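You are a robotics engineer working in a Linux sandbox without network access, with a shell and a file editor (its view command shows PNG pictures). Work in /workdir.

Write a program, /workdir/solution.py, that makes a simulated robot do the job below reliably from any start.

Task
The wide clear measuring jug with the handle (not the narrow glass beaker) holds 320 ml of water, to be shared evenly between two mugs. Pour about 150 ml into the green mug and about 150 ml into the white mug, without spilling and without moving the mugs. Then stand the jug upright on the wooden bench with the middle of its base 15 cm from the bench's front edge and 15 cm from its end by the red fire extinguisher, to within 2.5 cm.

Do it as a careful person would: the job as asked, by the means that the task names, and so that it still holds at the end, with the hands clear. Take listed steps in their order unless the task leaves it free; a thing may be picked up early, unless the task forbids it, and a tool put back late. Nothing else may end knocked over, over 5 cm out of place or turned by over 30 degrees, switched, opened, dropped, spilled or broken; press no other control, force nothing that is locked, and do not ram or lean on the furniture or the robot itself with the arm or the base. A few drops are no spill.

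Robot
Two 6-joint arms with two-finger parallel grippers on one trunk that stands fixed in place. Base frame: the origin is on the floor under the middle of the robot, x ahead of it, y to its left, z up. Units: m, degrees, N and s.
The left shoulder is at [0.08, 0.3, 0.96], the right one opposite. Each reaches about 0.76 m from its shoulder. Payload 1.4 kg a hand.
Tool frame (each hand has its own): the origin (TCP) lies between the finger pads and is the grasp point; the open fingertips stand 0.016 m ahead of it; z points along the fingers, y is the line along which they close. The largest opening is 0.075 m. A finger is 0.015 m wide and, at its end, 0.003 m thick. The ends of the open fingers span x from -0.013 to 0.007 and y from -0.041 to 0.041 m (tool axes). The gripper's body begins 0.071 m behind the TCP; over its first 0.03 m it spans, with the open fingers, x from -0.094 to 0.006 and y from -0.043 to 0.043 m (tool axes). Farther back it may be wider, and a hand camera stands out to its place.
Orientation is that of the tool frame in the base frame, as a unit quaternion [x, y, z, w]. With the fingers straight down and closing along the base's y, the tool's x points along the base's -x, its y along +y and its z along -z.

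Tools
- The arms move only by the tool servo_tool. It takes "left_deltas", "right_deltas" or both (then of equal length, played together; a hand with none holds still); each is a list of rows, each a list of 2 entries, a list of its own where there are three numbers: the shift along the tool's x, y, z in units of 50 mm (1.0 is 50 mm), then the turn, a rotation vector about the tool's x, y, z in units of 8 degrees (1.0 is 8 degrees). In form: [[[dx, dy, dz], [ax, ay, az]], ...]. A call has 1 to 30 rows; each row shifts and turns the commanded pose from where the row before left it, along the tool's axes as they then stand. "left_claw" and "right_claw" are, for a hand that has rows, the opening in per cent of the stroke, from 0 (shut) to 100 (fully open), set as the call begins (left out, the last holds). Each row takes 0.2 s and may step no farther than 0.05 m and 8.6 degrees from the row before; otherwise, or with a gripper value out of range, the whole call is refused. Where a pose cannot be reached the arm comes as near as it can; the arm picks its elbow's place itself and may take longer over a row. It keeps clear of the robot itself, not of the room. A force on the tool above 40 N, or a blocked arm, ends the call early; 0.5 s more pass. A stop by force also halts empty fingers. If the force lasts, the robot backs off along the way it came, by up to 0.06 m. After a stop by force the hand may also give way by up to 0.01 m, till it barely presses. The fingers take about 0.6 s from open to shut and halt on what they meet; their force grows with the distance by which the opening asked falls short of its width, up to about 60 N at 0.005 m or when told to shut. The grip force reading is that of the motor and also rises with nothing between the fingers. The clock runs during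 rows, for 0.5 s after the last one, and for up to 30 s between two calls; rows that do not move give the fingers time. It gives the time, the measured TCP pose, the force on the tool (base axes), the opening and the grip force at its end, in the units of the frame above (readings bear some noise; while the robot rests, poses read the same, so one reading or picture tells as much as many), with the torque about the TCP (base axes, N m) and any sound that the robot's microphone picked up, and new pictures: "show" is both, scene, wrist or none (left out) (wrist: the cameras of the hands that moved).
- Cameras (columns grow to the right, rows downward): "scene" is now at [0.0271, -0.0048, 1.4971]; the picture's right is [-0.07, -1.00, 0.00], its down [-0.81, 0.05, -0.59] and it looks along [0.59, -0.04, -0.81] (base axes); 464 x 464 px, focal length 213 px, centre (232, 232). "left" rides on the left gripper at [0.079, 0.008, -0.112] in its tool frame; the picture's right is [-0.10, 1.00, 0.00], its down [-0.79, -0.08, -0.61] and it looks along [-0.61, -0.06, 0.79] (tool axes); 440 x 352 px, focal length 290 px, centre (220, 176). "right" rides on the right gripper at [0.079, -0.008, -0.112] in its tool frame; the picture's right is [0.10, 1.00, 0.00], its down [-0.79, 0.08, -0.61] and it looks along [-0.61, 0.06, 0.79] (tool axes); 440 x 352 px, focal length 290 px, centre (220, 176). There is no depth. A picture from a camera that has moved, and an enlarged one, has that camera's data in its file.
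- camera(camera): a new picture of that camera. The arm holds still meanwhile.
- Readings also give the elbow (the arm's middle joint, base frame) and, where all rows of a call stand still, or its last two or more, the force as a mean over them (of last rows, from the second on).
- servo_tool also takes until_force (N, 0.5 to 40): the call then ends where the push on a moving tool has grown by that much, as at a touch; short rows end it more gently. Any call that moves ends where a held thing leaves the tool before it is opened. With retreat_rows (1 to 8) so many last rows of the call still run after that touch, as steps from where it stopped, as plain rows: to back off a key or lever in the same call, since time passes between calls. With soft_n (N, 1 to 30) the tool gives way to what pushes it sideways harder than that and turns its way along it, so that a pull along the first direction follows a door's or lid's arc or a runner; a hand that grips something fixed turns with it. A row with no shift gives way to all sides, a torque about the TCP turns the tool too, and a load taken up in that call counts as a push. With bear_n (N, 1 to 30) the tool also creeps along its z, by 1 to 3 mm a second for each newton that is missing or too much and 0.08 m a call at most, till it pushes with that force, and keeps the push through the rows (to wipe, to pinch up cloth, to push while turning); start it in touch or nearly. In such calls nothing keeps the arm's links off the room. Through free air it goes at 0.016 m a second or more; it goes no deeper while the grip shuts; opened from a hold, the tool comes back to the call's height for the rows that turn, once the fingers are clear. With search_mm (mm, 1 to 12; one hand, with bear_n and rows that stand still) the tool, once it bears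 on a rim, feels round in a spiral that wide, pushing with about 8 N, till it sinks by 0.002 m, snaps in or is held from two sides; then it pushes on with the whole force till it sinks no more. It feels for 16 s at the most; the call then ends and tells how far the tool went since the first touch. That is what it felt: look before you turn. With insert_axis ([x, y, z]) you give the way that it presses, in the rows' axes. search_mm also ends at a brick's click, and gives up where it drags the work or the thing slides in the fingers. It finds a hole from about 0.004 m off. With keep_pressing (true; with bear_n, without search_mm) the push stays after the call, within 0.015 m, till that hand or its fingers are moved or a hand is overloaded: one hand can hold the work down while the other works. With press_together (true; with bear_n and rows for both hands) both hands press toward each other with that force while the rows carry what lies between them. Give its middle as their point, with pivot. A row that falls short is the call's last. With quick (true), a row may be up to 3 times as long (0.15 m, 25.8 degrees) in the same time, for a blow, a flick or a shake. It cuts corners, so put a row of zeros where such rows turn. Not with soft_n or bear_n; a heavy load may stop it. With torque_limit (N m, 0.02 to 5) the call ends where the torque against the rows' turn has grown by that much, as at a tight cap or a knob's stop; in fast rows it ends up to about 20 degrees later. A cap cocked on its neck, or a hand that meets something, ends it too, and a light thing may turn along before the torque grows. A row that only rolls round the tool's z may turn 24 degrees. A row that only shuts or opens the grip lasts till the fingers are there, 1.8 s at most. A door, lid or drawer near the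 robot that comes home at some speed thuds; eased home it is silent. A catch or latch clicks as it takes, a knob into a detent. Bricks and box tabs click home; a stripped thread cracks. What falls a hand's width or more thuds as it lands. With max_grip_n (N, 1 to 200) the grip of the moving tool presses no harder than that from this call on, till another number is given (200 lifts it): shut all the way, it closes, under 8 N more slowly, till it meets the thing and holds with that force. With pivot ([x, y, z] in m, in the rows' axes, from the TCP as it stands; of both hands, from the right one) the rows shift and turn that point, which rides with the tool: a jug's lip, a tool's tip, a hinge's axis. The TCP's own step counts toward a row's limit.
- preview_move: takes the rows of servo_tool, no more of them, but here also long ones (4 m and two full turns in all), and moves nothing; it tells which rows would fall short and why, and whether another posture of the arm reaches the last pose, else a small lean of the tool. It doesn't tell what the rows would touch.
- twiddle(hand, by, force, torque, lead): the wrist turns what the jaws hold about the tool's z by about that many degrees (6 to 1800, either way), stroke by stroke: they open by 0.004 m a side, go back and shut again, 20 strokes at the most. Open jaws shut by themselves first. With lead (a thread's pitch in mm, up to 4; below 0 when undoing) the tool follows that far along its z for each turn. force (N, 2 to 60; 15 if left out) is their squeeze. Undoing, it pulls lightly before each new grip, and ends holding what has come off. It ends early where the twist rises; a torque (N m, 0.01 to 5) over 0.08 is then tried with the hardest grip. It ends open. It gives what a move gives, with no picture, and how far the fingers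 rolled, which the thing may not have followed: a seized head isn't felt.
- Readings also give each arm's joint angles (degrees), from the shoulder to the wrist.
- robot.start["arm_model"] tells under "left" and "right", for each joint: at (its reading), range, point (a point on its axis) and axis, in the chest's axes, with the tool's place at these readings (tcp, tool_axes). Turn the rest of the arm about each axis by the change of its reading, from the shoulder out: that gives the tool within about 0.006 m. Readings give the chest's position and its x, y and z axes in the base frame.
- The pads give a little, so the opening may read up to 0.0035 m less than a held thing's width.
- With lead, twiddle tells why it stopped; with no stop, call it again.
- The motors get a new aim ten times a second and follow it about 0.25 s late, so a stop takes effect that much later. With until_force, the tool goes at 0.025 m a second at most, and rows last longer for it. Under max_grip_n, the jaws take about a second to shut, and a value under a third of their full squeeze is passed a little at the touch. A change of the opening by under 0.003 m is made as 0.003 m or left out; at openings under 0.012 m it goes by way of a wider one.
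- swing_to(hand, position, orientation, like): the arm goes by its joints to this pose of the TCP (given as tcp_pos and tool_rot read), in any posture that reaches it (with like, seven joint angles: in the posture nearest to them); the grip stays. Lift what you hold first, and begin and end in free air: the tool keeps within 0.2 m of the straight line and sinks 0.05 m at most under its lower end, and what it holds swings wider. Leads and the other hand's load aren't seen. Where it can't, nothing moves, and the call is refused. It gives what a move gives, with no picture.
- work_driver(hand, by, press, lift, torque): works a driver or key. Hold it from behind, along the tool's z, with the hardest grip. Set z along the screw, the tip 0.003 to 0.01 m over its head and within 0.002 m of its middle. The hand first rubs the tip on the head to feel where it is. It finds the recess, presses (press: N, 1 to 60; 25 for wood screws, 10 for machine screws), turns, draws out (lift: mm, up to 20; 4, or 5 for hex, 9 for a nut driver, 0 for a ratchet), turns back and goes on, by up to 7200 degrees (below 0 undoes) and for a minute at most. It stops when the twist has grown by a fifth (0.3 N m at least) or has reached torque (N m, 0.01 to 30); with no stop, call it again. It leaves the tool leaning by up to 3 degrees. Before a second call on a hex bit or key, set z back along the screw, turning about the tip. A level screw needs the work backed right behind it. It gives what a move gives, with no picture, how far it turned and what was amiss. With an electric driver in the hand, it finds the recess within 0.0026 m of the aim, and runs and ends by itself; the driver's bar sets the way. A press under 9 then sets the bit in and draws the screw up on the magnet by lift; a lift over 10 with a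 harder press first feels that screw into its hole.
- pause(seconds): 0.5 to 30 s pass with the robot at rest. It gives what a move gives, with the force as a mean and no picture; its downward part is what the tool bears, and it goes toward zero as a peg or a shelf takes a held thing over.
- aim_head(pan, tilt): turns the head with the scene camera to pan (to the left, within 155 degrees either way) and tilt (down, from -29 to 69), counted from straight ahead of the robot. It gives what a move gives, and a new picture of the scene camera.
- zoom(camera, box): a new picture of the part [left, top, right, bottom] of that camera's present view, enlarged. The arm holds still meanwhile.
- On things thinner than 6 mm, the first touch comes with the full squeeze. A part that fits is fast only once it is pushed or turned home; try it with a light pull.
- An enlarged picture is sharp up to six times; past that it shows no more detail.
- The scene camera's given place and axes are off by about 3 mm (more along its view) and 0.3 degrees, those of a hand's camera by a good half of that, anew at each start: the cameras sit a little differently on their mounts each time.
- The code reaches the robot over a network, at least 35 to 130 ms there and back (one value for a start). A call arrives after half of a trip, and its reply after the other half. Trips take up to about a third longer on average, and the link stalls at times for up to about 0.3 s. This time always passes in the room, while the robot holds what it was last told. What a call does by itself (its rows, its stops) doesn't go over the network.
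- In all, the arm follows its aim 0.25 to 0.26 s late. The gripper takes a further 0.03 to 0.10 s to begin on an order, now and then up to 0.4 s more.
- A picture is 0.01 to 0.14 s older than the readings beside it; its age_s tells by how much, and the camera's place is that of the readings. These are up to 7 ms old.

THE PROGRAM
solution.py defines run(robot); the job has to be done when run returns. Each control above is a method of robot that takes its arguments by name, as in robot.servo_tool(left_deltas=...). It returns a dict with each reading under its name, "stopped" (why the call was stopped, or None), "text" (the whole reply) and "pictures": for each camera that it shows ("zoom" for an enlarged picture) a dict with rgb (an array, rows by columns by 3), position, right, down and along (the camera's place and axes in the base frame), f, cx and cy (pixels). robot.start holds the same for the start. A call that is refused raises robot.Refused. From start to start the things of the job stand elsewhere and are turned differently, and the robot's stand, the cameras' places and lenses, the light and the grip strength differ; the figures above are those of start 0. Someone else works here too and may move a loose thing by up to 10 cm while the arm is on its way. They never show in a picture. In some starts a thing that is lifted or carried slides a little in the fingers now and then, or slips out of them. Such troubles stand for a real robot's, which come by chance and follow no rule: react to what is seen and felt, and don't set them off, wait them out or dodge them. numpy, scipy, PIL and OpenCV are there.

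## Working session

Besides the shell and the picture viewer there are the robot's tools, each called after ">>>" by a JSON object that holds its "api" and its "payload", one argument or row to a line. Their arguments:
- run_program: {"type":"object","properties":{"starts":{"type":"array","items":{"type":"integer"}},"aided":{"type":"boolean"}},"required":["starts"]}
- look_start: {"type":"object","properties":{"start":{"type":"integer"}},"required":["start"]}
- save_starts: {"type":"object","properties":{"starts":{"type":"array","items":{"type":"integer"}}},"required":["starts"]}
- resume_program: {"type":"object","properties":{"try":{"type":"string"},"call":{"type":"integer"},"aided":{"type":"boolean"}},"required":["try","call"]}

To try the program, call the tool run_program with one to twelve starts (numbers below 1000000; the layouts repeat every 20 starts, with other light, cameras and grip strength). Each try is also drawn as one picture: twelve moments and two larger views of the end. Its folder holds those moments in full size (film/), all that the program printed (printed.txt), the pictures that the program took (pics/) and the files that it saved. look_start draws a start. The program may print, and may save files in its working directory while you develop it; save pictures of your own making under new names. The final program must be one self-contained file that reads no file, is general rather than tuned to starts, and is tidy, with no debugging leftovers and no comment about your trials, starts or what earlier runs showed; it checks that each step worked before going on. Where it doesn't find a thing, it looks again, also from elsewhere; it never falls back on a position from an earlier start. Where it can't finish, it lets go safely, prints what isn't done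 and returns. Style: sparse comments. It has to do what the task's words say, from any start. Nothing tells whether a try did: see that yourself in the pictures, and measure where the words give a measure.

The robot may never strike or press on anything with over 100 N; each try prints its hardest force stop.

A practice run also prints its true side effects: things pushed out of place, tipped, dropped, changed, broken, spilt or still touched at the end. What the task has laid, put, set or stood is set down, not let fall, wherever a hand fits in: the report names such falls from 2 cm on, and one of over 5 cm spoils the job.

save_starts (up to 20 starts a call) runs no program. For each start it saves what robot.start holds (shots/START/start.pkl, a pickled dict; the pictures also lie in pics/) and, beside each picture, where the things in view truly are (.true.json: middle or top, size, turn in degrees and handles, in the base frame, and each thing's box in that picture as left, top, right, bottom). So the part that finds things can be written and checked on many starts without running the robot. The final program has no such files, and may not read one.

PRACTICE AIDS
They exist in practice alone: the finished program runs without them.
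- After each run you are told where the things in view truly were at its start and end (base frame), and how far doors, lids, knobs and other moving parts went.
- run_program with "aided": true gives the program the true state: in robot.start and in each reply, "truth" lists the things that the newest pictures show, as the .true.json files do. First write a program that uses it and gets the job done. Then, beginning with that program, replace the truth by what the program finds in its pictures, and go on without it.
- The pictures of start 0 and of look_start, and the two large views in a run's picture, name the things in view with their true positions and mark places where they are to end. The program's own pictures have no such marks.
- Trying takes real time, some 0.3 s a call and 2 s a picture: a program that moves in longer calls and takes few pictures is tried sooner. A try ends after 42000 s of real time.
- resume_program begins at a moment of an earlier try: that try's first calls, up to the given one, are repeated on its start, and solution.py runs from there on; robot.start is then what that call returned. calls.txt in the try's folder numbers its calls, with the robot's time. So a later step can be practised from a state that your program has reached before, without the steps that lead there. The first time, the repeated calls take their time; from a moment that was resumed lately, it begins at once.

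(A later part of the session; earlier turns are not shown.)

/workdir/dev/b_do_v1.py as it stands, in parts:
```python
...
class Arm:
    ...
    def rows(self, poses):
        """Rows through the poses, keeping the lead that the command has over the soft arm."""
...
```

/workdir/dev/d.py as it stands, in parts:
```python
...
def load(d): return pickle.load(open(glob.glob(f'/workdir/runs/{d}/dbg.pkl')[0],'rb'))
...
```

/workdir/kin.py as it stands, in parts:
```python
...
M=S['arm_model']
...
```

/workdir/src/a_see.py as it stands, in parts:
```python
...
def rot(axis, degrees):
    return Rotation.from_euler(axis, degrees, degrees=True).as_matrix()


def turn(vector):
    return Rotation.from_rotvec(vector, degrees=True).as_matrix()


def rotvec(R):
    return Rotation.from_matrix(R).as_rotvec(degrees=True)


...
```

```bash
cd /workdir && python3 - <<'EOF'
import pickle
for s in (25,28,29,20,22,24,26,30,21,23,27,31):
    d=pickle.load(open(f'runs/012_start{s}/dbg.pkl','rb'))
    n=0
    for i,(name,k,r) in enumerate(d['log'][:48]):
        if name=='servo_tool' and 'left_deltas' in k and r['left_width']<.012:
            n+=1
            if n in(4,5,6,7): print(s,i+1,len(k['left_deltas']),r['left_joint angles'],r['left_ft_force'],'STOP' if r['stopped'] else '')
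for s in (30,21):
    d=pickle.load(open(f'runs/012_start{s}/dbg.pkl','rb'))
    for i,(name,k,r) in enumerate(d['log']):
        if 'out of reach' in r['text']: print(s,i+1,[ (a,b) for a,b in r.items() if 'reach' in a or 'short' in a or 'joint a' in a], r['text'].splitlines()[-2:])
EOF
python3 -c "
from kin import *
print({k:M['left'][k] for k in M['left'] if k not in('at','range','point','axis')})"
```

```text
25 31 9 [-1.8, 4.5, 0.0, 113.9, -17.2, 88.6, 0.0] [0.5, -0.6, -2.2] STOP
25 32 4 [-2.0, 3.1, 0.0, 106.5, -6.9, 88.5, 0.0] [-0.6, -0.7, -7.3] 
25 37 19 [11.6, 10.0, 0.0, 106.8, -24.5, 94.1, -31.1] [-4.9, 1.5, -5.3] 
25 40 10 [15.2, 14.0, 0.0, 110.3, -29.2, 100.2, -39.9] [0.3, 1.1, -1.1] STOP
28 31 9 [-11.4, 1.7, 0.0, 110.8, -17.0, 78.1, -0.3] [-1.6, -0.4, -9.8] 
28 34 19 [5.8, 4.9, 0.0, 109.4, -21.3, 94.7, -33.5] [-4.5, 1.3, -7.6] 
28 37 10 [7.8, 9.2, 0.0, 113.7, -25.9, 100.3, -40.0] [-0.2, 0.2, -1.1] STOP
28 38 4 [7.7, 7.0, 0.0, 107.6, -15.7, 100.2, -40.0] [-4.0, -0.1, -8.3] 
29 30 9 [6.0, 2.5, 0.0, 112.3, -18.4, 97.0, 8.4] [0.3, -0.1, -7.8] 
29 33 20 [16.4, 16.4, 0.0, 98.9, -24.0, 97.1, -25.4] [-5.9, 2.4, -5.3] 
29 36 10 [19.3, 19.4, 0.0, 101.4, -24.2, 102.6, -34.9] [0.9, -0.7, -1.9] STOP
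29 37 4 [19.3, 18.1, 0.0, 95.5, -13.7, 102.7, -34.9] [6.6, -1.3, -6.7] 
20 31 10 [3.2, 5.8, 0.0, 108.4, -16.1, 92.1, 0.8] [0.6, -0.2, -8.8] 
20 34 19 [14.4, 22.6, 0.0, 89.4, -17.7, 96.6, -33.3] [-9.6, 3.1, -8.3] 
20 37 10 [17.0, 24.5, 0.0, 92.6, -24.1, 100.8, -41.2] [-3.6, 1.5, -5.0] 
20 40 10 [20.2, 25.6, 0.0, 95.0, -28.2, 104.5, -49.6] [-2.7, 2.5, -3.9] 
22 31 10 [-11.3, 4.2, 0.0, 109.8, -18.7, 78.2, 1.0] [0.7, -0.5, -8.5] 
22 34 19 [6.7, 6.7, 0.0, 108.8, -23.0, 94.3, -32.6] [-6.3, 2.5, -6.5] 
22 37 10 [8.5, 10.0, 0.0, 112.1, -32.2, 97.6, -39.3] [-1.2, 1.2, -3.3] 
22 40 10 [11.7, 11.7, 0.0, 114.5, -36.9, 101.7, -46.8] [0.1, 0.8, -3.7] 
24 29 10 [-3.4, 4.0, 0.0, 110.0, -16.8, 86.3, 0.7] [1.0, -0.7, -7.4] 
24 32 19 [10.4, 14.7, 0.0, 100.8, -22.2, 97.3, -32.8] [1.1, 0.2, -3.4] 
24 35 10 [11.5, 16.1, 0.0, 107.2, -34.9, 96.9, -39.5] [3.8, 0.1, -1.5] 
24 38 10 [14.5, 17.4, 0.0, 109.5, -38.5, 99.1, -47.9] [0.3, 1.0, -2.6] 
26 29 9 [-1.5, 6.8, 0.0, 106.7, -14.4, 92.0, 0.7] [1.1, -1.4, -7.7] 
26 32 19 [11.2, 7.0, 0.0, 109.7, -24.0, 99.8, -32.8] [1.3, 0.7, -1.8] 
26 35 10 [13.9, 9.4, 0.0, 114.8, -31.2, 103.4, -40.4] [2.3, -0.3, -3.4] 
26 38 10 [17.9, 11.3, 0.0, 116.5, -37.2, 108.5, -49.1] [0.5, 0.3, -1.9] 
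30 30 12 [-3.2, 8.9, 0.0, 101.8, -8.6, 89.1, 3.6] [4.4, -0.1, -3.4] 
30 33 19 [8.5, 16.9, 0.0, 99.5, -18.5, 102.1, -28.9] [-5.3, 1.6, -5.9] 
30 36 10 [11.6, 19.8, 0.0, 101.0, -25.4, 105.2, -37.1] [-1.1, 0.6, -3.1] 
30 39 10 [14.7, 21.0, 0.0, 103.7, -30.4, 108.2, -45.4] [4.6, -1.0, -2.7] 
21 30 9 [2.1, 3.4, 0.0, 110.3, -17.5, 91.3, 8.7] [0.6, -1.2, -8.0] 
21 33 19 [15.0, 19.5, 0.0, 92.9, -19.7, 96.4, -25.3] [-5.0, 1.9, -6.0] 
21 36 10 [17.3, 21.8, 0.0, 95.6, -26.7, 100.7, -33.7] [-2.4, 1.1, -3.9] 
21 39 10 [20.4, 22.9, 0.0, 97.7, -31.2, 104.5, -41.9] [-1.1, 0.1, -3.6] 
23 29 9 [4.8, 7.8, 0.0, 106.3, -13.0, 92.4, 2.0] [-0.6, -0.9, -8.5] 
23 32 20 [13.9, 16.3, 0.0, 96.1, -15.3, 94.9, -32.4] [-5.8, 2.5, -6.2] 
23 35 10 [15.5, 18.1, 0.0, 102.4, -26.4, 94.9, -40.7] [-2.2, 1.4, -2.6] 
23 38 10 [18.5, 19.1, 0.0, 105.0, -31.3, 98.3, -47.9] [-5.6, 1.3, -2.8] 
27 30 9 [3.4, 6.2, 0.0, 107.3, -12.9, 92.9, 3.3] [0.7, -0.8, -7.5] 
27 33 20 [14.8, 21.5, 0.0, 90.0, -15.9, 97.6, -31.1] [-4.7, 1.7, -4.3] 
27 36 10 [16.8, 22.7, 0.0, 94.5, -22.7, 100.8, -39.0] [0.3, 0.5, -2.7] 
27 39 10 [20.1, 23.8, 0.0, 96.9, -26.6, 104.3, -47.3] [0.6, -0.3, -2.4] 
31 31 9 [-2.7, 7.1, 0.0, 107.1, -14.1, 86.8, -1.7] [-0.7, -1.0, -8.7] 
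31 34 19 [9.8, 17.7, 0.0, 97.6, -19.1, 97.0, -34.4] [-4.3, 2.0, -5.2] 
31 37 10 [12.8, 20.1, 0.0, 99.9, -26.0, 101.3, -42.9] [-2.3, 1.1, -3.4] 
31 40 10 [15.7, 21.4, 0.0, 102.7, -31.6, 104.8, -50.7] [-0.3, 1.3, -3.8] 
30 88 [('left_joint angles', [-16.2, -41.8, 0.0, 144.1, 8.4, 79.9, -3.7]), ('right_joint angles', [-2.2, 48.3, 0.0, 16.0, 64.2, 87.7, 3.6]), ('right hand out of reach, approached as far as the arm can', "row 16 (row 16: the arm can't take that pose from this posture; short by 0.012 m and 0.0 degrees)")] ['chest axes: [[1.0, 0.0, 0.0], [0.0, 1.0, 0.0], [0.0, 0.0, 1.0]]', 'head pan, tilt: [0.0, 47.9]']
30 93 [('left_joint angles', [-16.2, -41.8, 0.0, 144.1, 8.4, 79.9, -3.7]), ('right_joint angles', [-0.2, 54.6, 0.0, 34.6, 43.3, 90.4, 5.0]), ('right hand out of reach, approached as far as the arm can', "row 1 (row 1: the arm can't take that pose from this posture; short by 0.0 m and 3.0 degrees)")] ['chest axes: [[1.0, 0.0, 0.0], [0.0, 1.0, 0.0], [0.0, 0.0, 1.0]]', 'head pan, tilt: [0.0, 47.9]']
30 94 [('left_joint angles', [-16.2, -41.8, 0.0, 144.1, 8.4, 79.9, -3.7]), ('right_joint angles', [-0.1, 62.9, 0.0, 17.1, 53.2, 90.4, 5.0]), ('right hand out of reach, approached as far as the arm can', 'row 1 (row 1: the arm is stretched; short by 0.004 m and 0.0 degrees)')] ['chest axes: [[1.0, 0.0, 0.0], [0.0, 1.0, 0.0], [0.0, 0.0, 1.0]]', 'head pan, tilt: [0.0, 47.9]']
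21 89 [('left_joint angles', [-16.1, -41.5, 0.0, 144.8, 7.6, 79.6, -3.5]), ('right_joint angles', [-9.0, 48.8, 0.0, 17.2, 71.4, 77.9, -11.9]), ('right hand out of reach, approached as far as the arm can', "row 13 (row 13: the arm can't take that pose from this posture; short by 0.01 m and 0.0 degrees)")] ['chest axes: [[1.0, 0.0, -0.0001], [0.0, 1.0, 0.0], [0.0001, 0.0, 1.0]]', 'head pan, tilt: [-0.1, 48.1]']
21 102 [('left_joint angles', [-16.2, -41.5, 0.0, 144.6, 7.6, 79.6, -3.5]), ('right_joint angles', [-7.4, 57.0, 0.0, 16.6, 69.3, 79.2, -11.6]), ('right hand out of reach, approached as far as the arm can', "row 11 (row 11: the arm can't take that pose from this posture; short by 0.004 m and 0.0 degrees)")] ['chest axes: [[1.0, 0.0, 0.0], [0.0, 1.0, 0.0], [0.0, 0.0, 1.0]]', 'head pan, tilt: [-0.1, 48.1]']
{'slides': [False, False, False, False, False, False, False], 'tcp': [0.3979, 0.3016, -0.0746], 'tool_axes': [[-1.0, 0.003, -0.0036], [0.0029, 1.0, 0.0045], [0.0037, 0.0045, -1.0]]}
```

```bash
cd /workdir && cat src/a_see.py > solution.py && cat >> solution.py <<'EOF'
np.set_printoptions(precision=1, suppress=True, linewidth=200)
def run(robot):
    def meas(r): return np.array(r['left_tcp_pos']),Rotation.from_quat(r['left_tool_rot']).as_matrix()
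    st=dict(t=robot.start['time']);st['p'],st['R']=meas(robot.start)
    p0,R0=st['p']+[0,0,.015],st['R'];lead=rot('z',-10)@rot('y',-10)@rot('z',10)
    def go(name,p,R,ts,extra=[],**k):
        C=lead@st['R'];d=p-st['p'];w=rotvec(R@st['R'].T);rows=[]
        for dt in np.diff(np.r_[0,ts]):
            rows.append([(C.T@d*dt/.05).tolist(),(C.T@w*dt/8).tolist()]);C=turn(w*dt)@C
        rows+=extra
        if k.pop('both',0): k['right_deltas']=[[[0,0,0],[0,0,0]]]*len(rows)
        r=robot.servo_tool(left_deltas=rows,**k);q,Q=meas(r)
        print('%-10s'%name,len(rows),'dt %.1f'%(r['time']-st['t']),'err',(q-p)*1000,rotvec(Q@R.T),(r['stopped'] or '')[:60],[v for a,v in r.items() if 'reach' in a])
        st.update(p=q,R=Q,t=r['time'])
        if r['stopped']:
            r=robot.pause(seconds=1);st['p'],st['R']=meas(r);st['t']=r['time'];print('     sag',(st['p']-p)*1000,rotvec(st['R']@R.T))
        return r['stopped']
    lin=lambda n:np.arange(1,n+1)/n
    eas=lambda n:(1-np.cos(np.pi*lin(n)))/2
    def home():
        for i in range(3):
            if not go('  home',p0,R0,lin(6)) and np.linalg.norm(st['p']-p0)<.012: return
    p1,R1=p0+[0,-.008,-.02],R0@rot('z',-8)
    Z=[[0,0,0],[0,0,0]]
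    T=[('eased',eas(10),[],{}),('linear',lin(10),[],{}),('zeros',lin(5),[Z]*3,{}),('z+roll',lin(5),[Z]*3+[[[0,0,0],[0,0,-.2]]],{}),('z+side',lin(5),[Z]*3+[[[0,.08,0],[0,0,0]]],{}),
       ('z+along',lin(5),[Z]*3+[[[0,0,.08],[0,0,0]]],{}),('z both',lin(5),[Z]*3,dict(both=1)),('z until',lin(5),[Z]*3,dict(until_force=39)),('z quick',lin(5),[Z]*3,dict(quick=True)),('z torque',lin(5),[Z]*3,dict(torque_limit=5)),('z soft',lin(5),[Z]*3,dict(soft_n=30))]
    for rep in range(2):
        for name,ts,extra,k in T[:11 if rep else 10]:
            home();go(name,p1,R1,ts,extra,**k)
EOF
cp solution.py dev/e_block3.py; python3 -c "import solution"
```

```text
(no output)
```

>>> {"api": "resume_program", "payload": {
  "try": "012_start29",
  "call": 33,
  "aided": true
}}

```text
start 29: the program ran to its end; ended at 348 s after 146 calls; force stops 0; side effects: jug is still touched; picture: runs/015_start29/film.png
truly, at the start (base frame, m): measuring jug middle [0.59, 0.18, 0.932], turned 90.0 degrees; mug middle [0.59, 0.018, 0.907], turned 90.0 degrees; mug middle [0.551, -0.144, 0.907], turned 163.0 degrees; wash bench top [0.79, 0.11, 0.86], turned -90.0 degrees; lab beaker middle [0.58, 0.35, 0.907], turned 90.0 degrees; spray nozzle middle [0.56, 0.48, 0.875], turned 90.0 degrees; teaspoon middle [0.66, 0.45, 0.867], turned -180.0 degrees; spray nozzle middle [0.56, 0.54, 0.875], turned 90.0 degrees; kettle switch middle [0.803, -0.227, 0.898], turned to 0.0 degrees (shut 0.0, open 14.0); nozzle rig hood middle [0.789, 0.271, 1.051], turned to -0.0 degrees (shut 0.0, open 100.0)
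truly, at the end (base frame, m): measuring jug middle [0.617, 0.117, 0.972], turned 68.0 degrees; mug middle [0.585, 0.012, 0.907], turned 101.0 degrees; mug middle [0.551, -0.144, 0.907], turned 163.0 degrees; nozzle rig hood middle [0.789, 0.271, 1.051], turned to -0.0 degrees (shut 0.0, open 100.0); lab beaker middle [0.58, 0.35, 0.907], turned 90.0 degrees; nozzle rig middle [0.84, 0.2, 0.949], turned -90.0 degrees; kettle lid middle [0.901, -0.175, 1.075], turned to -0.0 degrees (shut 0.0, open 82.0)
truly, parts that move: kettle switch turns from 0 (shut) to 14 (open) degrees: 0 at the start, 0 to 0 on the way, 0 at the end; nozzle rig hood turns from 0 (shut) to 100 (open) degrees: -0 at the start, -0 to -0 on the way, -0 at the end; kettle lid turns from 0 (shut) to 82 (open) degrees: -0 at the start, -0 to -0 on the way, -0 at the end
ped in row 8 (left hand): the arm was blocked; the comma []
     sag [ -4.7   2.7 -39. ] [ 4.5  7.9 -0.2]
  home     6 dt 2.4 err [ -0.6   0.2 -63. ] [ 2.9 10.1 -0.5] stopped in row 6 (left hand): the arm was blocked; the comma []
     sag [ -0.6   0.2 -63.3] [ 2.8 10.2 -0.5]
  home     6 dt 2.3 err [  2.9   1.7 -67.6] [ 3.9 10.5  0.3] stopped in row 6 (left hand): the arm was blocked; the comma []
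     sag [  2.8   1.9 -68.4] [ 4.1 10.6  0.3]
  home     6 dt 2.2 err [  4.6   1.3 -76.2] [ 4.2 11.5  0.2] stopped in row 6 (left hand): the arm was blocked; the comma []
     sag [  4.5   1.3 -76.5] [ 4.2 11.5  0.2]
z until    8 dt 4.0 err [  4.2   4.  -68.1] [ 5.5 10.4  1.8] stopped in row 8 (left hand): the arm was blocked; the comma []
     sag [  4.2   4.1 -68.3] [ 5.5 10.4  1.9]
  home     6 dt 2.2 err [  6.   -0.1 -73.9] [ 2.6 11.1 -0.3] stopped in row 6 (left hand): the arm was blocked; the comma []
     sag [  5.9  -0.4 -74.5] [ 2.7 11.2 -0.4]
  home     6 dt 2.3 err [  5.2   2.4 -74.8] [ 3.9 11.4  0.2] stopped in row 6 (left hand): the arm was blocked; the comma []
     sag [  5.1   2.4 -75.1] [ 3.8 11.5  0.3]
  home     6 dt 1.8 err [ 12.6  -1.1 -34.6] [1.6 4.  0.2]  []
z quick    8 dt 2.7 err [ -0.8   2.4 -38.7] [4.6 7.3 1.2] stopped in row 8 (left hand): the arm was blocked; the comma []
     sag [ -0.8   2.4 -39. ] [4.7 7.4 1.2]
  home     6 dt 2.3 err [  2.2   0.  -70.4] [ 2.6 10.7 -0.2] stopped in row 6 (left hand): the arm was blocked; the comma []
     sag [  1.6   0.1 -71.3] [ 2.7 10.8 -0.2]
  home     6 dt 2.4 err [  4.2   1.2 -77.1] [ 3.8 11.4 -0.1] stopped in row 6 (left hand): the arm was blocked; the comma []
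     sag [  4.2   1.3 -77.4] [ 3.7 11.4 -0. ]
  home     6 dt 1.9 err [ 12.8   0.1 -34.1] [1.5 3.6 0.5]  []
z torque   8 dt 2.7 err [ -1.2   2.1 -38.6] [4.6 7.6 0.8] stopped in row 8 (left hand): the arm was blocked; the comma []
     sag [ -1.2   2.1 -38.9] [4.5 7.6 0.9]
  home     6 dt 1.8 err [  8.5  -2.6 -29. ] [-0.1  3.2 -0.5]  []
  home     6 dt 2.3 err [ -0.8   1.9 -46. ] [ 2.8  8.  -0.6] stopped in row 6 (left hand): the arm was blocked; the comma []
     sag [ -0.9   1.9 -46.3] [ 2.9  8.1 -0.6]
  home     6 dt 2.2 err [ -0.8   3.3 -60.9] [ 3.9 10.   0.3] stopped in row 6 (left hand): the arm was blocked; the comma []
     sag [ -0.9   3.6 -61.4] [ 4.  10.1  0.3]
z soft     8 dt 2.7 err [ -0.8   3.9 -55.6] [5.2 9.5 1.6] stopped in row 8 (left hand): the arm was blocked; the comma []
     sag [ -0.8   3.9 -55.9] [5.3 9.6 1.6]
```

```bash
cd /workdir; cat runs/015_start29/printed.txt | cut -c1-150
```

```text
  home     6 dt 1.7 err [ 3.5 -0.5 -0.2] [-0.1 -0.5 -0. ]  []
eased      10 dt 3.1 err [ -6.    3.1 -36.3] [4.9 7.4 0.6] stopped in row 10 (left hand): the arm was blocked; the comm []
     sag [ -5.9   3.3 -36.4] [5.  7.4 0.7]
  home     6 dt 1.7 err [  5.6  -1.1 -18.8] [-0.1  2.3 -0.2]  []
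  home     6 dt 2.3 err [  0.9   0.4 -54.9] [ 2.9  8.7 -0.6] stopped in row 6 (left hand): the arm was blocked; the comma []
     sag [  0.8   0.4 -55.4] [ 3.   8.9 -0.6]
  home     6 dt 1.8 err [  8.2   0.4 -27.9] [1.4 3.2 0.3]  []
linear     10 dt 3.0 err [  0.4   2.8 -39.9] [4.3 7.3 1.3] stopped in row 10 (left hand): the arm was blocked; the comm []
     sag [  0.4   3.  -40.1] [4.3 7.3 1.3]
  home     6 dt 1.9 err [  8.7  -1.6 -32.4] [-0.   3.7 -0.5]  []
  home     6 dt 2.2 err [ -1.2   1.7 -46. ] [ 2.9  8.2 -0.6] stopped in row 6 (left hand): the arm was blocked; the comma []
     sag [ -1.3   1.8 -46.3] [ 2.9  8.2 -0.6]
  home     6 dt 2.3 err [ -1.2   3.4 -62.4] [ 3.8 10.1  0.3] stopped in row 6 (left hand): the arm was blocked; the comma []
     sag [ -1.2   3.4 -62.7] [ 4.  10.1  0.3]
zeros      8 dt 2.7 err [  0.8   3.6 -46.8] [4.6 8.  1.7] stopped in row 8 (left hand): the arm was blocked; the comma []
     sag [  0.8   3.8 -47. ] [4.6 8.  1.7]
  home     6 dt 2.3 err [  3.9  -0.3 -72.4] [ 2.6 11.  -0.3] stopped in row 6 (left hand): the arm was blocked; the comma []
     sag [  3.8  -0.3 -72.8] [ 2.7 11.  -0.4]
  home     6 dt 2.0 err [ 12.   -0.3 -39.2] [1.4 4.5 0.2]  []
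  home     6 dt 2.3 err [ -0.4   1.8 -43.6] [ 3.   8.2 -0.1] stopped in row 6 (left hand): the arm was blocked; the comma []
     sag [ -0.4   1.9 -43.9] [3.  8.2 0.1]
z+roll     9 dt 2.8 err [ -1.8   3.5 -47.7] [3.5 8.6 1.8] stopped in row 9 (left hand): the arm was blocked; the comma []
     sag [ -1.8   3.6 -47.8] [3.5 8.6 1.8]
  home     6 dt 2.3 err [  2.8   0.5 -73.3] [ 2.6 11.3 -0.8] stopped in row 6 (left hand): the arm was blocked; the comma []
     sag [  2.8   0.5 -73.5] [ 2.6 11.4 -1. ]
  home     6 dt 2.3 err [  5.3   2.5 -75.3] [ 3.9 11.2  0. ] stopped in row 6 (left hand): the arm was blocked; the comma []
     sag [  5.2   2.6 -76.1] [ 3.9 11.4  0.1]
  home     6 dt 2.3 err [  5.3   2.3 -75.4] [ 4.2 11.   0.3] stopped in row 6 (left hand): the arm was blocked; the comma []
     sag [  5.3   2.3 -75.7] [ 4.2 11.1  0.3]
z+side     9 dt 2.9 err [  5.    4.2 -64.1] [5.3 9.9 1.6] stopped in row 9 (left hand): the arm was blocked; the comma []
     sag [  5.    4.3 -64.3] [5.2 9.8 1.7]
  home     6 dt 1.8 err [ 12.   -1.  -35.5] [ 0.2  4.  -0.3]  []
  home     6 dt 2.2 err [  0.3   2.  -43.4] [ 2.8  8.  -0.6] stopped in row 6 (left hand): the arm was blocked; the comma []
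     sag [  0.2   2.1 -43.8] [ 2.9  8.1 -0.6]
  home     6 dt 2.3 err [ -1.1   3.1 -63.8] [ 3.9 10.3  0.1] stopped in row 6 (left hand): the arm was blocked; the comma []
     sag [ -1.2   3.2 -64.1] [ 4.  10.3  0.2]
z+along    9 dt 2.4 err [  8.7  -0.2 -15.6] [1.9 1.9 1.6]  []
  home     6 dt 2.3 err [  3.1   0.  -57.9] [ 1.6  8.7 -0.6] stopped in row 6 (left hand): the arm was blocked; the comma []
     sag [  3.1   0.  -58.2] [ 1.6  8.7 -0.6]
  home     6 dt 2.3 err [  2.8   2.3 -72.3] [ 3.4 11.2  0. ] stopped in row 6 (left hand): the arm was blocked; the comma []
     sag [  2.7   2.4 -72.6] [ 3.5 11.2  0.1]
  home     6 dt 2.3 err [  5.6   1.7 -76.7] [ 4.1 11.5  0.2] stopped in row 6 (left hand): the arm was blocked; the comma []
     sag [  5.6   2.  -77.1] [ 4.1 11.5  0.1]
z both     8 dt 2.7 err [  5.6   2.6 -65.8] [ 5.4 10.2  1.6] stopped in row 8 (left hand): the arm was blocked; the comma []
     sag [  5.7   2.8 -66. ] [ 5.3 10.2  1.5]
  home     6 dt 2.3 err [  4.3  -0.2 -75.6] [ 2.9 11.8 -0.6] stopped in row 6 (left hand): the arm was blocked; the comma []
     sag [  4.2  -0.2 -75.9] [ 2.9 11.8 -0.4]
  home     6 dt 2.3 err [  4.8   1.7 -76.3] [ 4.  11.6  0. ] stopped in row 6 (left hand): the arm was blocked; the comma []
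     sag [  4.8   1.7 -76.6] [ 3.9 11.6  0.1]
  home     6 dt 2.2 err [  6.7   1.8 -74.6] [ 4.1 11.2  0.2] stopped in row 6 (left hand): the arm was blocked; the comma []
     sag [  6.6   1.9 -75.1] [ 4.2 11.3  0.3]
z until    8 dt 3.9 err [  4.3   3.5 -66. ] [ 5.2 10.2  1.7] stopped in row 8 (left hand): the arm was blocked; the comma []
     sag [  4.3   3.6 -66.2] [ 5.2 10.2  1.5]
  home     6 dt 2.3 err [  5.   -0.4 -74.8] [ 2.7 11.2 -0.5] stopped in row 6 (left hand): the arm was blocked; the comma []
     sag [  5.   -0.3 -75.1] [ 2.7 11.3 -0.5]
  home     6 dt 2.3 err [  5.5   1.8 -75.3] [ 3.7 11.  -0. ] stopped in row 6 (left hand): the arm was blocked; the comma []
     sag [  5.2   1.9 -76. ] [ 3.7 11.2  0. ]
  home     6 dt 2.2 err [  5.7   1.6 -75.4] [ 4.1 11.1  0.1] stopped in row 6 (left hand): the arm was blocked; the comma []
     sag [  5.7   1.6 -75.8] [ 4.2 11.2  0.1]
z quick    8 dt 2.7 err [  5.1   2.7 -65.8] [5.2 9.8 1.7] stopped in row 8 (left hand): the arm was blocked; the comma []
     sag [  5.1   2.8 -66. ] [ 5.3 10.   1.8]
  home     6 dt 2.4 err [  5.6  -0.8 -76.1] [ 3.1 11.5 -0.6] stopped in row 6 (left hand): the arm was blocked; the comma []
     sag [  5.5  -0.8 -76.5] [ 3.  11.5 -0.5]
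  home     6 dt 2.5 err [  6.    1.2 -74.2] [ 3.9 11.2  0.2] stopped in row 6 (left hand): the arm was blocked; the comma []
     sag [  5.9   1.2 -74.5] [ 3.8 11.3  0.3]
  home     6 dt 2.4 err [  5.1   2.1 -76.3] [ 4.2 11.5  0.2] stopped in row 6 (left hand): the arm was blocked; the comma []
     sag [  5.1   2.2 -76.5] [ 4.2 11.4  0.3]
z torque   8 dt 2.6 err [  3.8   3.1 -65.7] [ 5.3 10.2  1.6] stopped in row 8 (left hand): the arm was blocked; the comma []
     sag [  3.8   3.2 -65.8] [ 5.3 10.2  1.6]
  home     6 dt 2.3 err [  4.9   0.5 -75.6] [ 2.8 11.2 -0.4] stopped in row 6 (left hand): the arm was blocked; the comma []
     sag [  4.9   0.5 -75.9] [ 2.8 11.2 -0.4]
  home     6 dt 2.3 err [  5.2   1.7 -75. ] [ 3.9 11.2  0.2] stopped in row 6 (left hand): the arm was blocked; the comma []
     sag [  4.8   2.1 -75.8] [ 3.9 11.3  0.2]
  home     6 dt 2.3 err [  5.1   1.8 -75.3] [ 4.2 11.5  0.2] stopped in row 6 (left hand): the arm was blocked; the comma []
     sag [  5.    1.9 -75.6] [ 4.2 11.5  0.2]
eased      10 dt 3.1 err [  4.2   3.  -66.8] [ 5.6 10.4  1.5] stopped in row 10 (left hand): the arm was blocked; the comm []
     sag [  4.2   3.2 -67. ] [ 5.6 10.5  1.5]
  home     6 dt 2.3 err [  4.7   0.2 -78. ] [ 3.  11.8 -0.4] stopped in row 6 (left hand): the arm was blocked; the comma []
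     sag [  4.6   0.1 -78.3] [ 3.  11.8 -0.4]
  home     6 dt 2.3 err [  6.4   1.  -74.9] [ 3.9 11.3  0. ] stopped in row 6 (left hand): the arm was blocked; the comma []
     sag [  6.3   1.1 -75.2] [ 4.  11.4  0.2]
  home     6 dt 2.2 err [  4.1   3.  -75.2] [ 4.1 11.4  0.2] stopped in row 6 (left hand): the arm was blocked; the comma []
     sag [  4.    3.2 -76.1] [ 4.2 11.5  0.2]
linear     10 dt 3.1 err [  3.8   4.1 -67.5] [ 5.5 10.6  1.8] stopped in row 10 (left hand): the arm was blocked; the comm []
     sag [  3.8   4.2 -67.6] [ 5.5 10.6  1.8]
  home     6 dt 2.3 err [  5.8  -0.1 -74.8] [ 2.8 11.1 -0.3] stopped in row 6 (left hand): the arm was blocked; the comma []
     sag [  5.6  -0.1 -75.7] [ 2.8 11.3 -0.2]
  home     6 dt 2.4 err [  6.1   0.6 -73.9] [ 3.8 10.9 -0.1] stopped in row 6 (left hand): the arm was blocked; the comma []
     sag [  6.    0.6 -74.2] [ 3.7 10.9 -0. ]
  home     6 dt 2.3 err [  5.8   1.5 -72.5] [ 4.2 11.   0.2] stopped in row 6 (left hand): the arm was blocked; the comma []
     sag [  5.4   1.5 -73.5] [ 4.2 11.2  0.1]
zeros      8 dt 2.7 err [  4.6   2.2 -65.9] [5.5 9.9 1.6] stopped in row 8 (left hand): the arm was blocked; the comma []
     sag [  4.6   2.3 -66. ] [ 5.4 10.   1.7]
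  home     6 dt 2.4 err [  4.9   0.3 -74.4] [ 2.8 11.1 -0.6] stopped in row 6 (left hand): the arm was blocked; the comma []
     sag [  4.8   0.4 -74.7] [ 2.9 11.2 -0.5]
  home     6 dt 2.2 err [  5.4   1.9 -76.2] [ 3.8 11.3 -0.1] stopped in row 6 (left hand): the arm was blocked; the comma []
     sag [  5.3   2.  -76.6] [ 3.8 11.4 -0.1]
  home     6 dt 2.3 err [  4.3   2.6 -76.1] [ 4.2 11.4  0.2] stopped in row 6 (left hand): the arm was blocked; the comma []
     sag [  4.3   2.6 -76.4] [ 4.1 11.4  0.1]
z+roll     9 dt 2.9 err [  4.4   2.3 -66.3] [ 3.9 10.2  1.7] stopped in row 9 (left hand): the arm was blocked; the comma []
     sag [  4.4   2.4 -66.5] [ 4.  10.2  1.7]
  home     6 dt 1.8 err [ 12.4  -0.8 -35.3] [ 0.1  4.3 -0.3]  []
  home     6 dt 2.2 err [  0.3   1.4 -41.6] [ 2.6  7.7 -0.7] stopped in row 6 (left hand): the arm was blocked; the comma []
     sag [  0.2   1.4 -41.9] [ 2.6  7.8 -0.7]
  home     6 dt 1.8 err [  6.7   1.1 -16.9] [1.1 1.8 0.3]  []
z+side     9 dt 2.8 err [ -2.8   3.5 -46.5] [4.8 8.5 1.3] stopped in row 9 (left hand): the arm was blocked; the comma []
     sag [ -2.8   3.6 -46.7] [4.8 8.5 1.3]
  home     6 dt 2.3 err [  2.7   0.2 -69.3] [ 2.8 10.5 -0.5] stopped in row 6 (left hand): the arm was blocked; the comma []
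     sag [  2.7   0.2 -69.6] [ 2.8 10.6 -0.4]
  home     6 dt 2.2 err [  4.4   1.7 -75.3] [ 4.  11.2  0.3] stopped in row 6 (left hand): the arm was blocked; the comma []
     sag [  4.4   1.7 -75.6] [ 4.  11.2  0.3]
  home     6 dt 2.3 err [  5.5   1.5 -75. ] [ 4.3 11.3  0.1] stopped in row 6 (left hand): the arm was blocked; the comma []
     sag [  5.5   1.5 -75.3] [ 4.3 11.3  0.2]
z+along    9 dt 2.3 err [ 12.3  -0.1 -25.6] [2.2 3.1 1.7]  []
  home     6 dt 1.8 err [ 5.8 -0.2 -5.4] [-1.5  0.4 -0.3]  []
z both     8 dt 2.7 err [ -4.7   2.7 -38.8] [ 4.6  7.8 -0.2] stopped in row 8 (left hand): the arm was blocked; the comma []
     sag [ -4.7   2.7 -39. ] [ 4.5  7.9 -0.2]
  home     6 dt 2.4 err [ -0.6   0.2 -63. ] [ 2.9 10.1 -0.5] stopped in row 6 (left hand): the arm was blocked; the comma []
     sag [ -0.6   0.2 -63.3] [ 2.8 10.2 -0.5]
  home     6 dt 2.3 err [  2.9   1.7 -67.6] [ 3.9 10.5  0.3] stopped in row 6 (left hand): the arm was blocked; the comma []
     sag [  2.8   1.9 -68.4] [ 4.1 10.6  0.3]
  home     6 dt 2.2 err [  4.6   1.3 -76.2] [ 4.2 11.5  0.2] stopped in row 6 (left hand): the arm was blocked; the comma []
     sag [  4.5   1.3 -76.5] [ 4.2 11.5  0.2]
z until    8 dt 4.0 err [  4.2   4.  -68.1] [ 5.5 10.4  1.8] stopped in row 8 (left hand): the arm was blocked; the comma []
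     sag [  4.2   4.1 -68.3] [ 5.5 10.4  1.9]
  home     6 dt 2.2 err [  6.   -0.1 -73.9] [ 2.6 11.1 -0.3] stopped in row 6 (left hand): the arm was blocked; the comma []
     sag [  5.9  -0.4 -74.5] [ 2.7 11.2 -0.4]
  home     6 dt 2.3 err [  5.2   2.4 -74.8] [ 3.9 11.4  0.2] stopped in row 6 (left hand): the arm was blocked; the comma []
     sag [  5.1   2.4 -75.1] [ 3.8 11.5  0.3]
  home     6 dt 1.8 err [ 12.6  -1.1 -34.6] [1.6 4.  0.2]  []
z quick    8 dt 2.7 err [ -0.8   2.4 -38.7] [4.6 7.3 1.2] stopped in row 8 (left hand): the arm was blocked; the comma []
     sag [ -0.8   2.4 -39. ] [4.7 7.4 1.2]
  home     6 dt 2.3 err [  2.2   0.  -70.4] [ 2.6 10.7 -0.2] stopped in row 6 (left hand): the arm was blocked; the comma []
     sag [  1.6   0.1 -71.3] [ 2.7 10.8 -0.2]
  home     6 dt 2.4 err [  4.2   1.2 -77.1] [ 3.8 11.4 -0.1] stopped in row 6 (left hand): the arm was blocked; the comma []
     sag [  4.2   1.3 -77.4] [ 3.7 11.4 -0. ]
  home     6 dt 1.9 err [ 12.8   0.1 -34.1] [1.5 3.6 0.5]  []
z torque   8 dt 2.7 err [ -1.2   2.1 -38.6] [4.6 7.6 0.8] stopped in row 8 (left hand): the arm was blocked; the comma []
     sag [ -1.2   2.1 -38.9] [4.5 7.6 0.9]
  home     6 dt 1.8 err [  8.5  -2.6 -29. ] [-0.1  3.2 -0.5]  []
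  home     6 dt 2.3 err [ -0.8   1.9 -46. ] [ 2.8  8.  -0.6] stopped in row 6 (left hand): the arm was blocked; the comma []
     sag [ -0.9   1.9 -46.3] [ 2.9  8.1 -0.6]
  home     6 dt 2.2 err [ -0.8   3.3 -60.9] [ 3.9 10.   0.3] stopped in row 6 (left hand): the arm was blocked; the comma []
     sag [ -0.9   3.6 -61.4] [ 4.  10.1  0.3]
z soft     8 dt 2.7 err [ -0.8   3.9 -55.6] [5.2 9.5 1.6] stopped in row 8 (left hand): the arm was blocked; the comma []
     sag [ -0.8   3.9 -55.9] [5.3 9.6 1.6]
```

```bash
cd /workdir && cp dev/sol_012.py solution.py
for s in 20 21 22 23 26 27 30 31; do echo "== $s"; awk '/right 1[34] err/ && $1>40 {p=1} p' runs/012_start$s/dbg.txt | grep -E "hand_error|HANDERR|right 7 err|sight|find_jug" | head -$([ $s = 21 ] && echo 22 || echo 6) | sed 's/FIT //; s/<g<take_by_rim//; s/<<lambda><search//' | cut -c1-165; done
```

```text
== 20
 73  136.3 hand_error jug score 0.74 at [385.9  17.  978.4] moved [-0.2 10.7  6.9] [ 2.9 -1.1 -4.2] tilt 3.1 yaw -33.9 TRUE dc [ 6.3 12.4 16.6] tilt 0
 73  136.3 HANDERR (array([  3.3, -12.6,  -4.2]), array([-2.9,  1.1,  4.2]))
 75  138.6 hand_error jug score 0.74 at [384.6  20.8 979.2] moved [-9.   8.7  0.6] [ 0.6 -0.  -7.6] tilt 3.7 yaw -41.6 TRUE dc [ 6.1 14.5 17.5] tilt 0
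 75  138.6 HANDERR (array([ 18.9, -21.2,  -4.1]), array([-3.5,  1.3, 11.8]))
 83  153.9 right 7 err [  0.9  -8.7 -12.2] [-2.7  1.4 -1.3] w 0.0000 
 84  156.1 right 7 err [-2.3  6.9  1.7] [1.1 0.2 1.1] w 0.0339 
== 21
 72  139.0 hand_error jug score 0.65 at [392.5  -5.2 953.8] moved [ 10.5   5.1 -13. ] [-3.4  1.2 -3.9] tilt 4.0 yaw -33.2 TRUE dc [ 16.9   1.6 -12.8] tilt 0
 72  139.0 HANDERR (array([-7.6, -7. ,  9.9]), array([ 3.4, -1.2,  3.9]))
 75  142.4 hand_error jug score 0.65 at [395.8   3.7 954. ] moved [-0.6  8.1 -1.2] [ 1.  -0.1 -4.4] tilt 3.0 yaw -37.6 TRUE dc [ 21.2   8.4 -12.3] tilt 0
 75  142.4 HANDERR (array([ -3. , -16.3,  11.5]), array([ 2.4, -1.3,  8.3]))
 83  157.7 right 7 err [-0.8 -6.8 -2.6] [-1.8  0.5  0.9] w 0.0124 
 87  165.5 sight jug score 0.81 at [391.1  24.5 961.2] moved [  3.   20.8 -12.7] [ 2.  -1.2 -3.3] tilt 2.4 yaw -32.8 TRUE dc [-0.1  6.6  4.2] tilt 2
 87  165.5 sight jug score 0.98 at [391.1  24.1 961.3] moved [-10.   31.5 -12.6] [  2.2  -1.2 -17.1] tilt 2.3 yaw -46.5 TRUE dc [2.7 4.  4.4] tilt 2
 90  175.5 sight<put_down<step jug score 0.96 at [ 602.6 -306.4  985.9] moved [ 1.9 -7.6 12.7] [-0.5 -4.7 -0.8] tilt 3.0 yaw -61.9 TRUE dc [0.2 4.9 7. ] tilt 3
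 92  180.0 sight<put_down<step jug score 1.37 at [ 621.6 -294.7  895.9] moved [ -4.    0.8 -11.3] [0.2 2.3 0.1] tilt 0.3 yaw -61.2 TRUE dc [0.5 4.5 7.4] tilt 1
101  195.9 right 7 err [ -9.5   0.8 -16.1] [0.4 3.5 0. ] w 0.0340 
104  202.4 finder<search<find_jug jug score 1.26 at [ 592.7 -306.2  865.3] moved [-45.7   7.5  -0.4] [ -0.4  -0.2 -14.9] tilt 0.4 yaw -76.1 TRUE dc [3.3 3.  5.8] til
106  209.7 right 7 err [-3.5  2.1  0.8] [-0.1  0.5  0.7] w 0.0451 
112  215.7 hand_error jug score 0.60 at [ 594.3 -310.7  848.9] moved [  6.8   5.7 -13.3] [-2.   2.3 -4.5] tilt 3.1 yaw -80.6 TRUE dc [  8.5  -0.8 -11.5] tilt 0
112  215.7 HANDERR (array([-3.1, -8.1, 10.4]), array([ 2. , -2.3,  4.5]))
114  218.4 hand_error jug score 0.59 at [ 586.6 -311.8  849.8] moved [-9.9  1.  -0.4] [-0.3 -0.9 -1.7] tilt 2.6 yaw -82.3 TRUE dc [ -0.3  -2.1 -10.3] tilt 0
114  218.4 HANDERR (array([ 8. , -8.8, 11.4]), array([ 2.2, -1.5,  6.2]))
119  230.9 right 7 err [-0.1 -0.4 -1.5] [ 0.1 -0.1  0.1] w 0.0076 
121  233.2 sight jug score 1.19 at [ 575.2 -292.9  900.4] moved [-5.7  2.8  1.6] [ 1.6 -1.1  5.7] tilt 2.5 yaw -70.5 TRUE dc [0.2 5.4 7.5] tilt 3
124  239.4 sight<put_down<step jug score 0.88 at [ 624.6 -295.3  982. ] moved [-7.   0.2  3.4] [0.6 0.3 0.5] tilt 0.6 yaw -75.1 TRUE dc [-6.9  8.9 11.6] tilt 1
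124  239.4 sight<put_down<step jug score 0.88 at [ 624.8 -295.4  981.9] moved [-6.9  0.1  3.3] [0.6 0.2 0.6] tilt 0.6 yaw -75.1 TRUE dc [-6.7  8.9 11.5] tilt 1
126  244.4 sight<put_down<step jug score 0.92 at [ 627.3 -295.3  882.7] moved [-0.5 -1.  -0.2] [0.2 0.1 0.3] tilt 1.6 yaw -75.6 TRUE dc [-7.9  8.3 12.8] tilt 1
135  259.1 right 7 err [ -5.6   0.  -16.3] [ 0.1  2.9 -0. ] w 0.0335 
== 22
 73  137.7 hand_error jug score 0.62 at [383.6  10.5 973.5] moved [-0.4  6.9 18.2] [ 0.4 -2.4 -0.3] tilt 2.4 yaw -30.3 TRUE dc [ 3.4  7.6 17.4] tilt 1
 73  137.7 HANDERR (array([ -0.5,  -7.2, -17.2]), array([-0.4,  2.4,  0.3]))
 77  142.2 hand_error jug score 0.78 at [381.5   9.5 974.1] moved [-5.   0.1  0.5] [-0.2 -0.5 -0.9] tilt 2.9 yaw -31.2 TRUE dc [ 0.9  6.8 18. ] tilt 1
 77  142.2 HANDERR (array([  5. ,  -7.4, -17.9]), array([-0.2,  2.9,  1.2]))
 85  157.3 right 7 err [ 0.5 -1.  -1.4] [-0.5  0.2 -0.5] w 0.0070 
 89  164.9 sight jug score 1.25 at [379.6  -3.  953. ] moved [-1.  -2.6  0.3] [-1.6 -1.7  1.3] tilt 1.9 yaw -28.7 TRUE dc [-0.1  0.8 -0.6] tilt 1
== 23
 71  138.5 hand_error jug score 0.74 at [375.9  16.8 979.9] moved [-7.2  9.4 11.2] [ 2.8 -2.2  1.9] tilt 4.0 yaw -28.1 TRUE dc [-5.  12.2 18.3] tilt 1
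 71  138.5 HANDERR (array([ 5. , -9.9, -8.6]), array([-2.8,  2.2, -1.9]))
 73  141.2 hand_error jug score 0.83 at [379.1  25.6 980.9] moved [-7.5 14.8  1.2] [ 0.3  0.4 -9.5] tilt 4.0 yaw -37.6 TRUE dc [ 0.2 19.8 20.3] tilt 1
 73  141.2 HANDERR (array([ 20.4, -26. ,  -9.4]), array([-2.9,  2.1,  7.5]))
 79  154.8 right 7 err [ -1.8  -6.3 -10.2] [-2.3  1.6 -0.8] w 0.0000 
 80  157.1 right 7 err [-0.1  4.8  2.9] [ 1.2 -0.3  0.9] w 0.0339 
== 26
 71  135.9 hand_error jug score 0.86 at [386.9  17.3 975.4] moved [ 1.3 21.7  1.4] [ 0.7 -0.4 -6.7] tilt 1.0 yaw -36.6 TRUE dc [ 5.7 17.4  9.1] tilt 1
 71  135.9 HANDERR (array([  5.5, -23.5,  -0.6]), array([-0.7,  0.4,  6.7]))
 74  139.1 hand_error jug score 0.78 at [380.8  12.7 973. ] moved [ 0.1 -6.1 -1.9] [0.2 0.5 2.1] tilt 0.6 yaw -34.5 TRUE dc [-0.2 12.9  6.7] tilt 1
 74  139.1 HANDERR (array([  3.7, -16.8,   1.1]), array([-0.8, -0.1,  4.6]))
 80  152.2 right 7 err [ 2.4 -6.2 -1.4] [-1.3 -0.5 -0.8] w 0.0092 
 84  159.8 sight jug score 0.87 at [382.    9.2 966.7] moved [-3.9 15.7 -6.6] [-0.1 -0.6 -6.6] tilt 1.4 yaw -36.6 TRUE dc [-4.3  1.3  5.2] tilt 1
== 27
 72  135.2 hand_error jug score 0.86 at [385.1  10.9 967. ] moved [-0.9 17.1  2.5] [-1.1 -1.9 -4.1] tilt 3.0 yaw -34.5 TRUE dc [10.3  3.2  2.5] tilt 0
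 72  135.2 HANDERR (array([  4.3, -17.9,  -3.1]), array([1.1, 1.9, 4.1]))
 75  138.7 hand_error jug score 0.76 at [386.9  17.6 968.7] moved [-4.1 11.4  0.5] [ 0.4 -0.5 -6.3] tilt 3.3 yaw -40.9 TRUE dc [13.   8.8  4.4] tilt 0
 75  138.7 HANDERR (array([ 14.5, -29.8,  -3.7]), array([ 0.8,  2.3, 10.5]))
 85  156.2 right 7 err [  4.1 -13.2 -11.5] [-2.7  0.9 -2.2] w 0.0000 
 86  158.8 right 7 err [-3.7 12.   2.9] [1.9 0.  1.7] w 0.0338 
== 30
 72  136.6 hand_error jug score 0.79 at [381.1 -16.1 952.3] moved [  5.5  -6.9 -11.6] [-1.7  2.6 -2.1] tilt 2.7 yaw -31.7 TRUE dc [  2.6  -9.6 -11. ] tilt 1
 72  136.6 HANDERR (array([-4.4,  6.2,  9.8]), array([ 1.7, -2.6,  2.1]))
 75  139.8 hand_error jug score 0.78 at [381.3 -17.3 952.8] moved [-0.7 -0.9  0.8] [-0.2  0.  -0.2] tilt 2.9 yaw -31.9 TRUE dc [  2.8 -10.6 -10.5] tilt 1
 75  139.8 HANDERR (array([-3.6,  7.1,  8.9]), array([ 1.9, -2.6,  2.3]))
 82  153.6 right 7 err [-0.8  0.8 -2.5] [0.1 0.4 0.5] w 0.0065 
 86  161.1 sight jug score 1.36 at [377.5  -6.8 960.2] moved [-0.5 -1.6 -5.7] [-0.7  0.8  0.2] tilt 1.0 yaw -29.5 TRUE dc [-1.8  2.7  3.5] tilt 1
== 31
 73  136.8 hand_error jug score 0.72 at [383.2  -0.7 975.2] moved [-6.1  0.9  4.7] [ 0.8 -3.4 -2.2] tilt 3.1 yaw -31.8 TRUE dc [ 0.3  2.7 13.1] tilt 0
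 73  136.8 HANDERR (array([ 6.7, -1.6, -3.4]), array([-0.8,  3.4,  2.2]))
 75  139.1 hand_error jug score 0.60 at [383.1  -0.  974.4] moved [5.9 2.5 1.3] [-1.   1.9  1.3] tilt 1.2 yaw -30.5 TRUE dc [ 2.5  4.8 12.9] tilt 0
 75  139.1 HANDERR (array([ 0.3, -3.6, -5.9]), array([0.3, 1.4, 0.9]))
 83  154.3 right 7 err [-1.8  0.8  1.1] [-0.3  0.1  1.6] w 0.0069 
 87  161.9 sight jug score 1.32 at [377.3   0.7 964.5] moved [-3.3  4.2 -2.7] [ 0.1  0.4 -3. ] tilt 0.7 yaw -32.6 TRUE dc [-0.5  3.6  4.9] tilt 1
```

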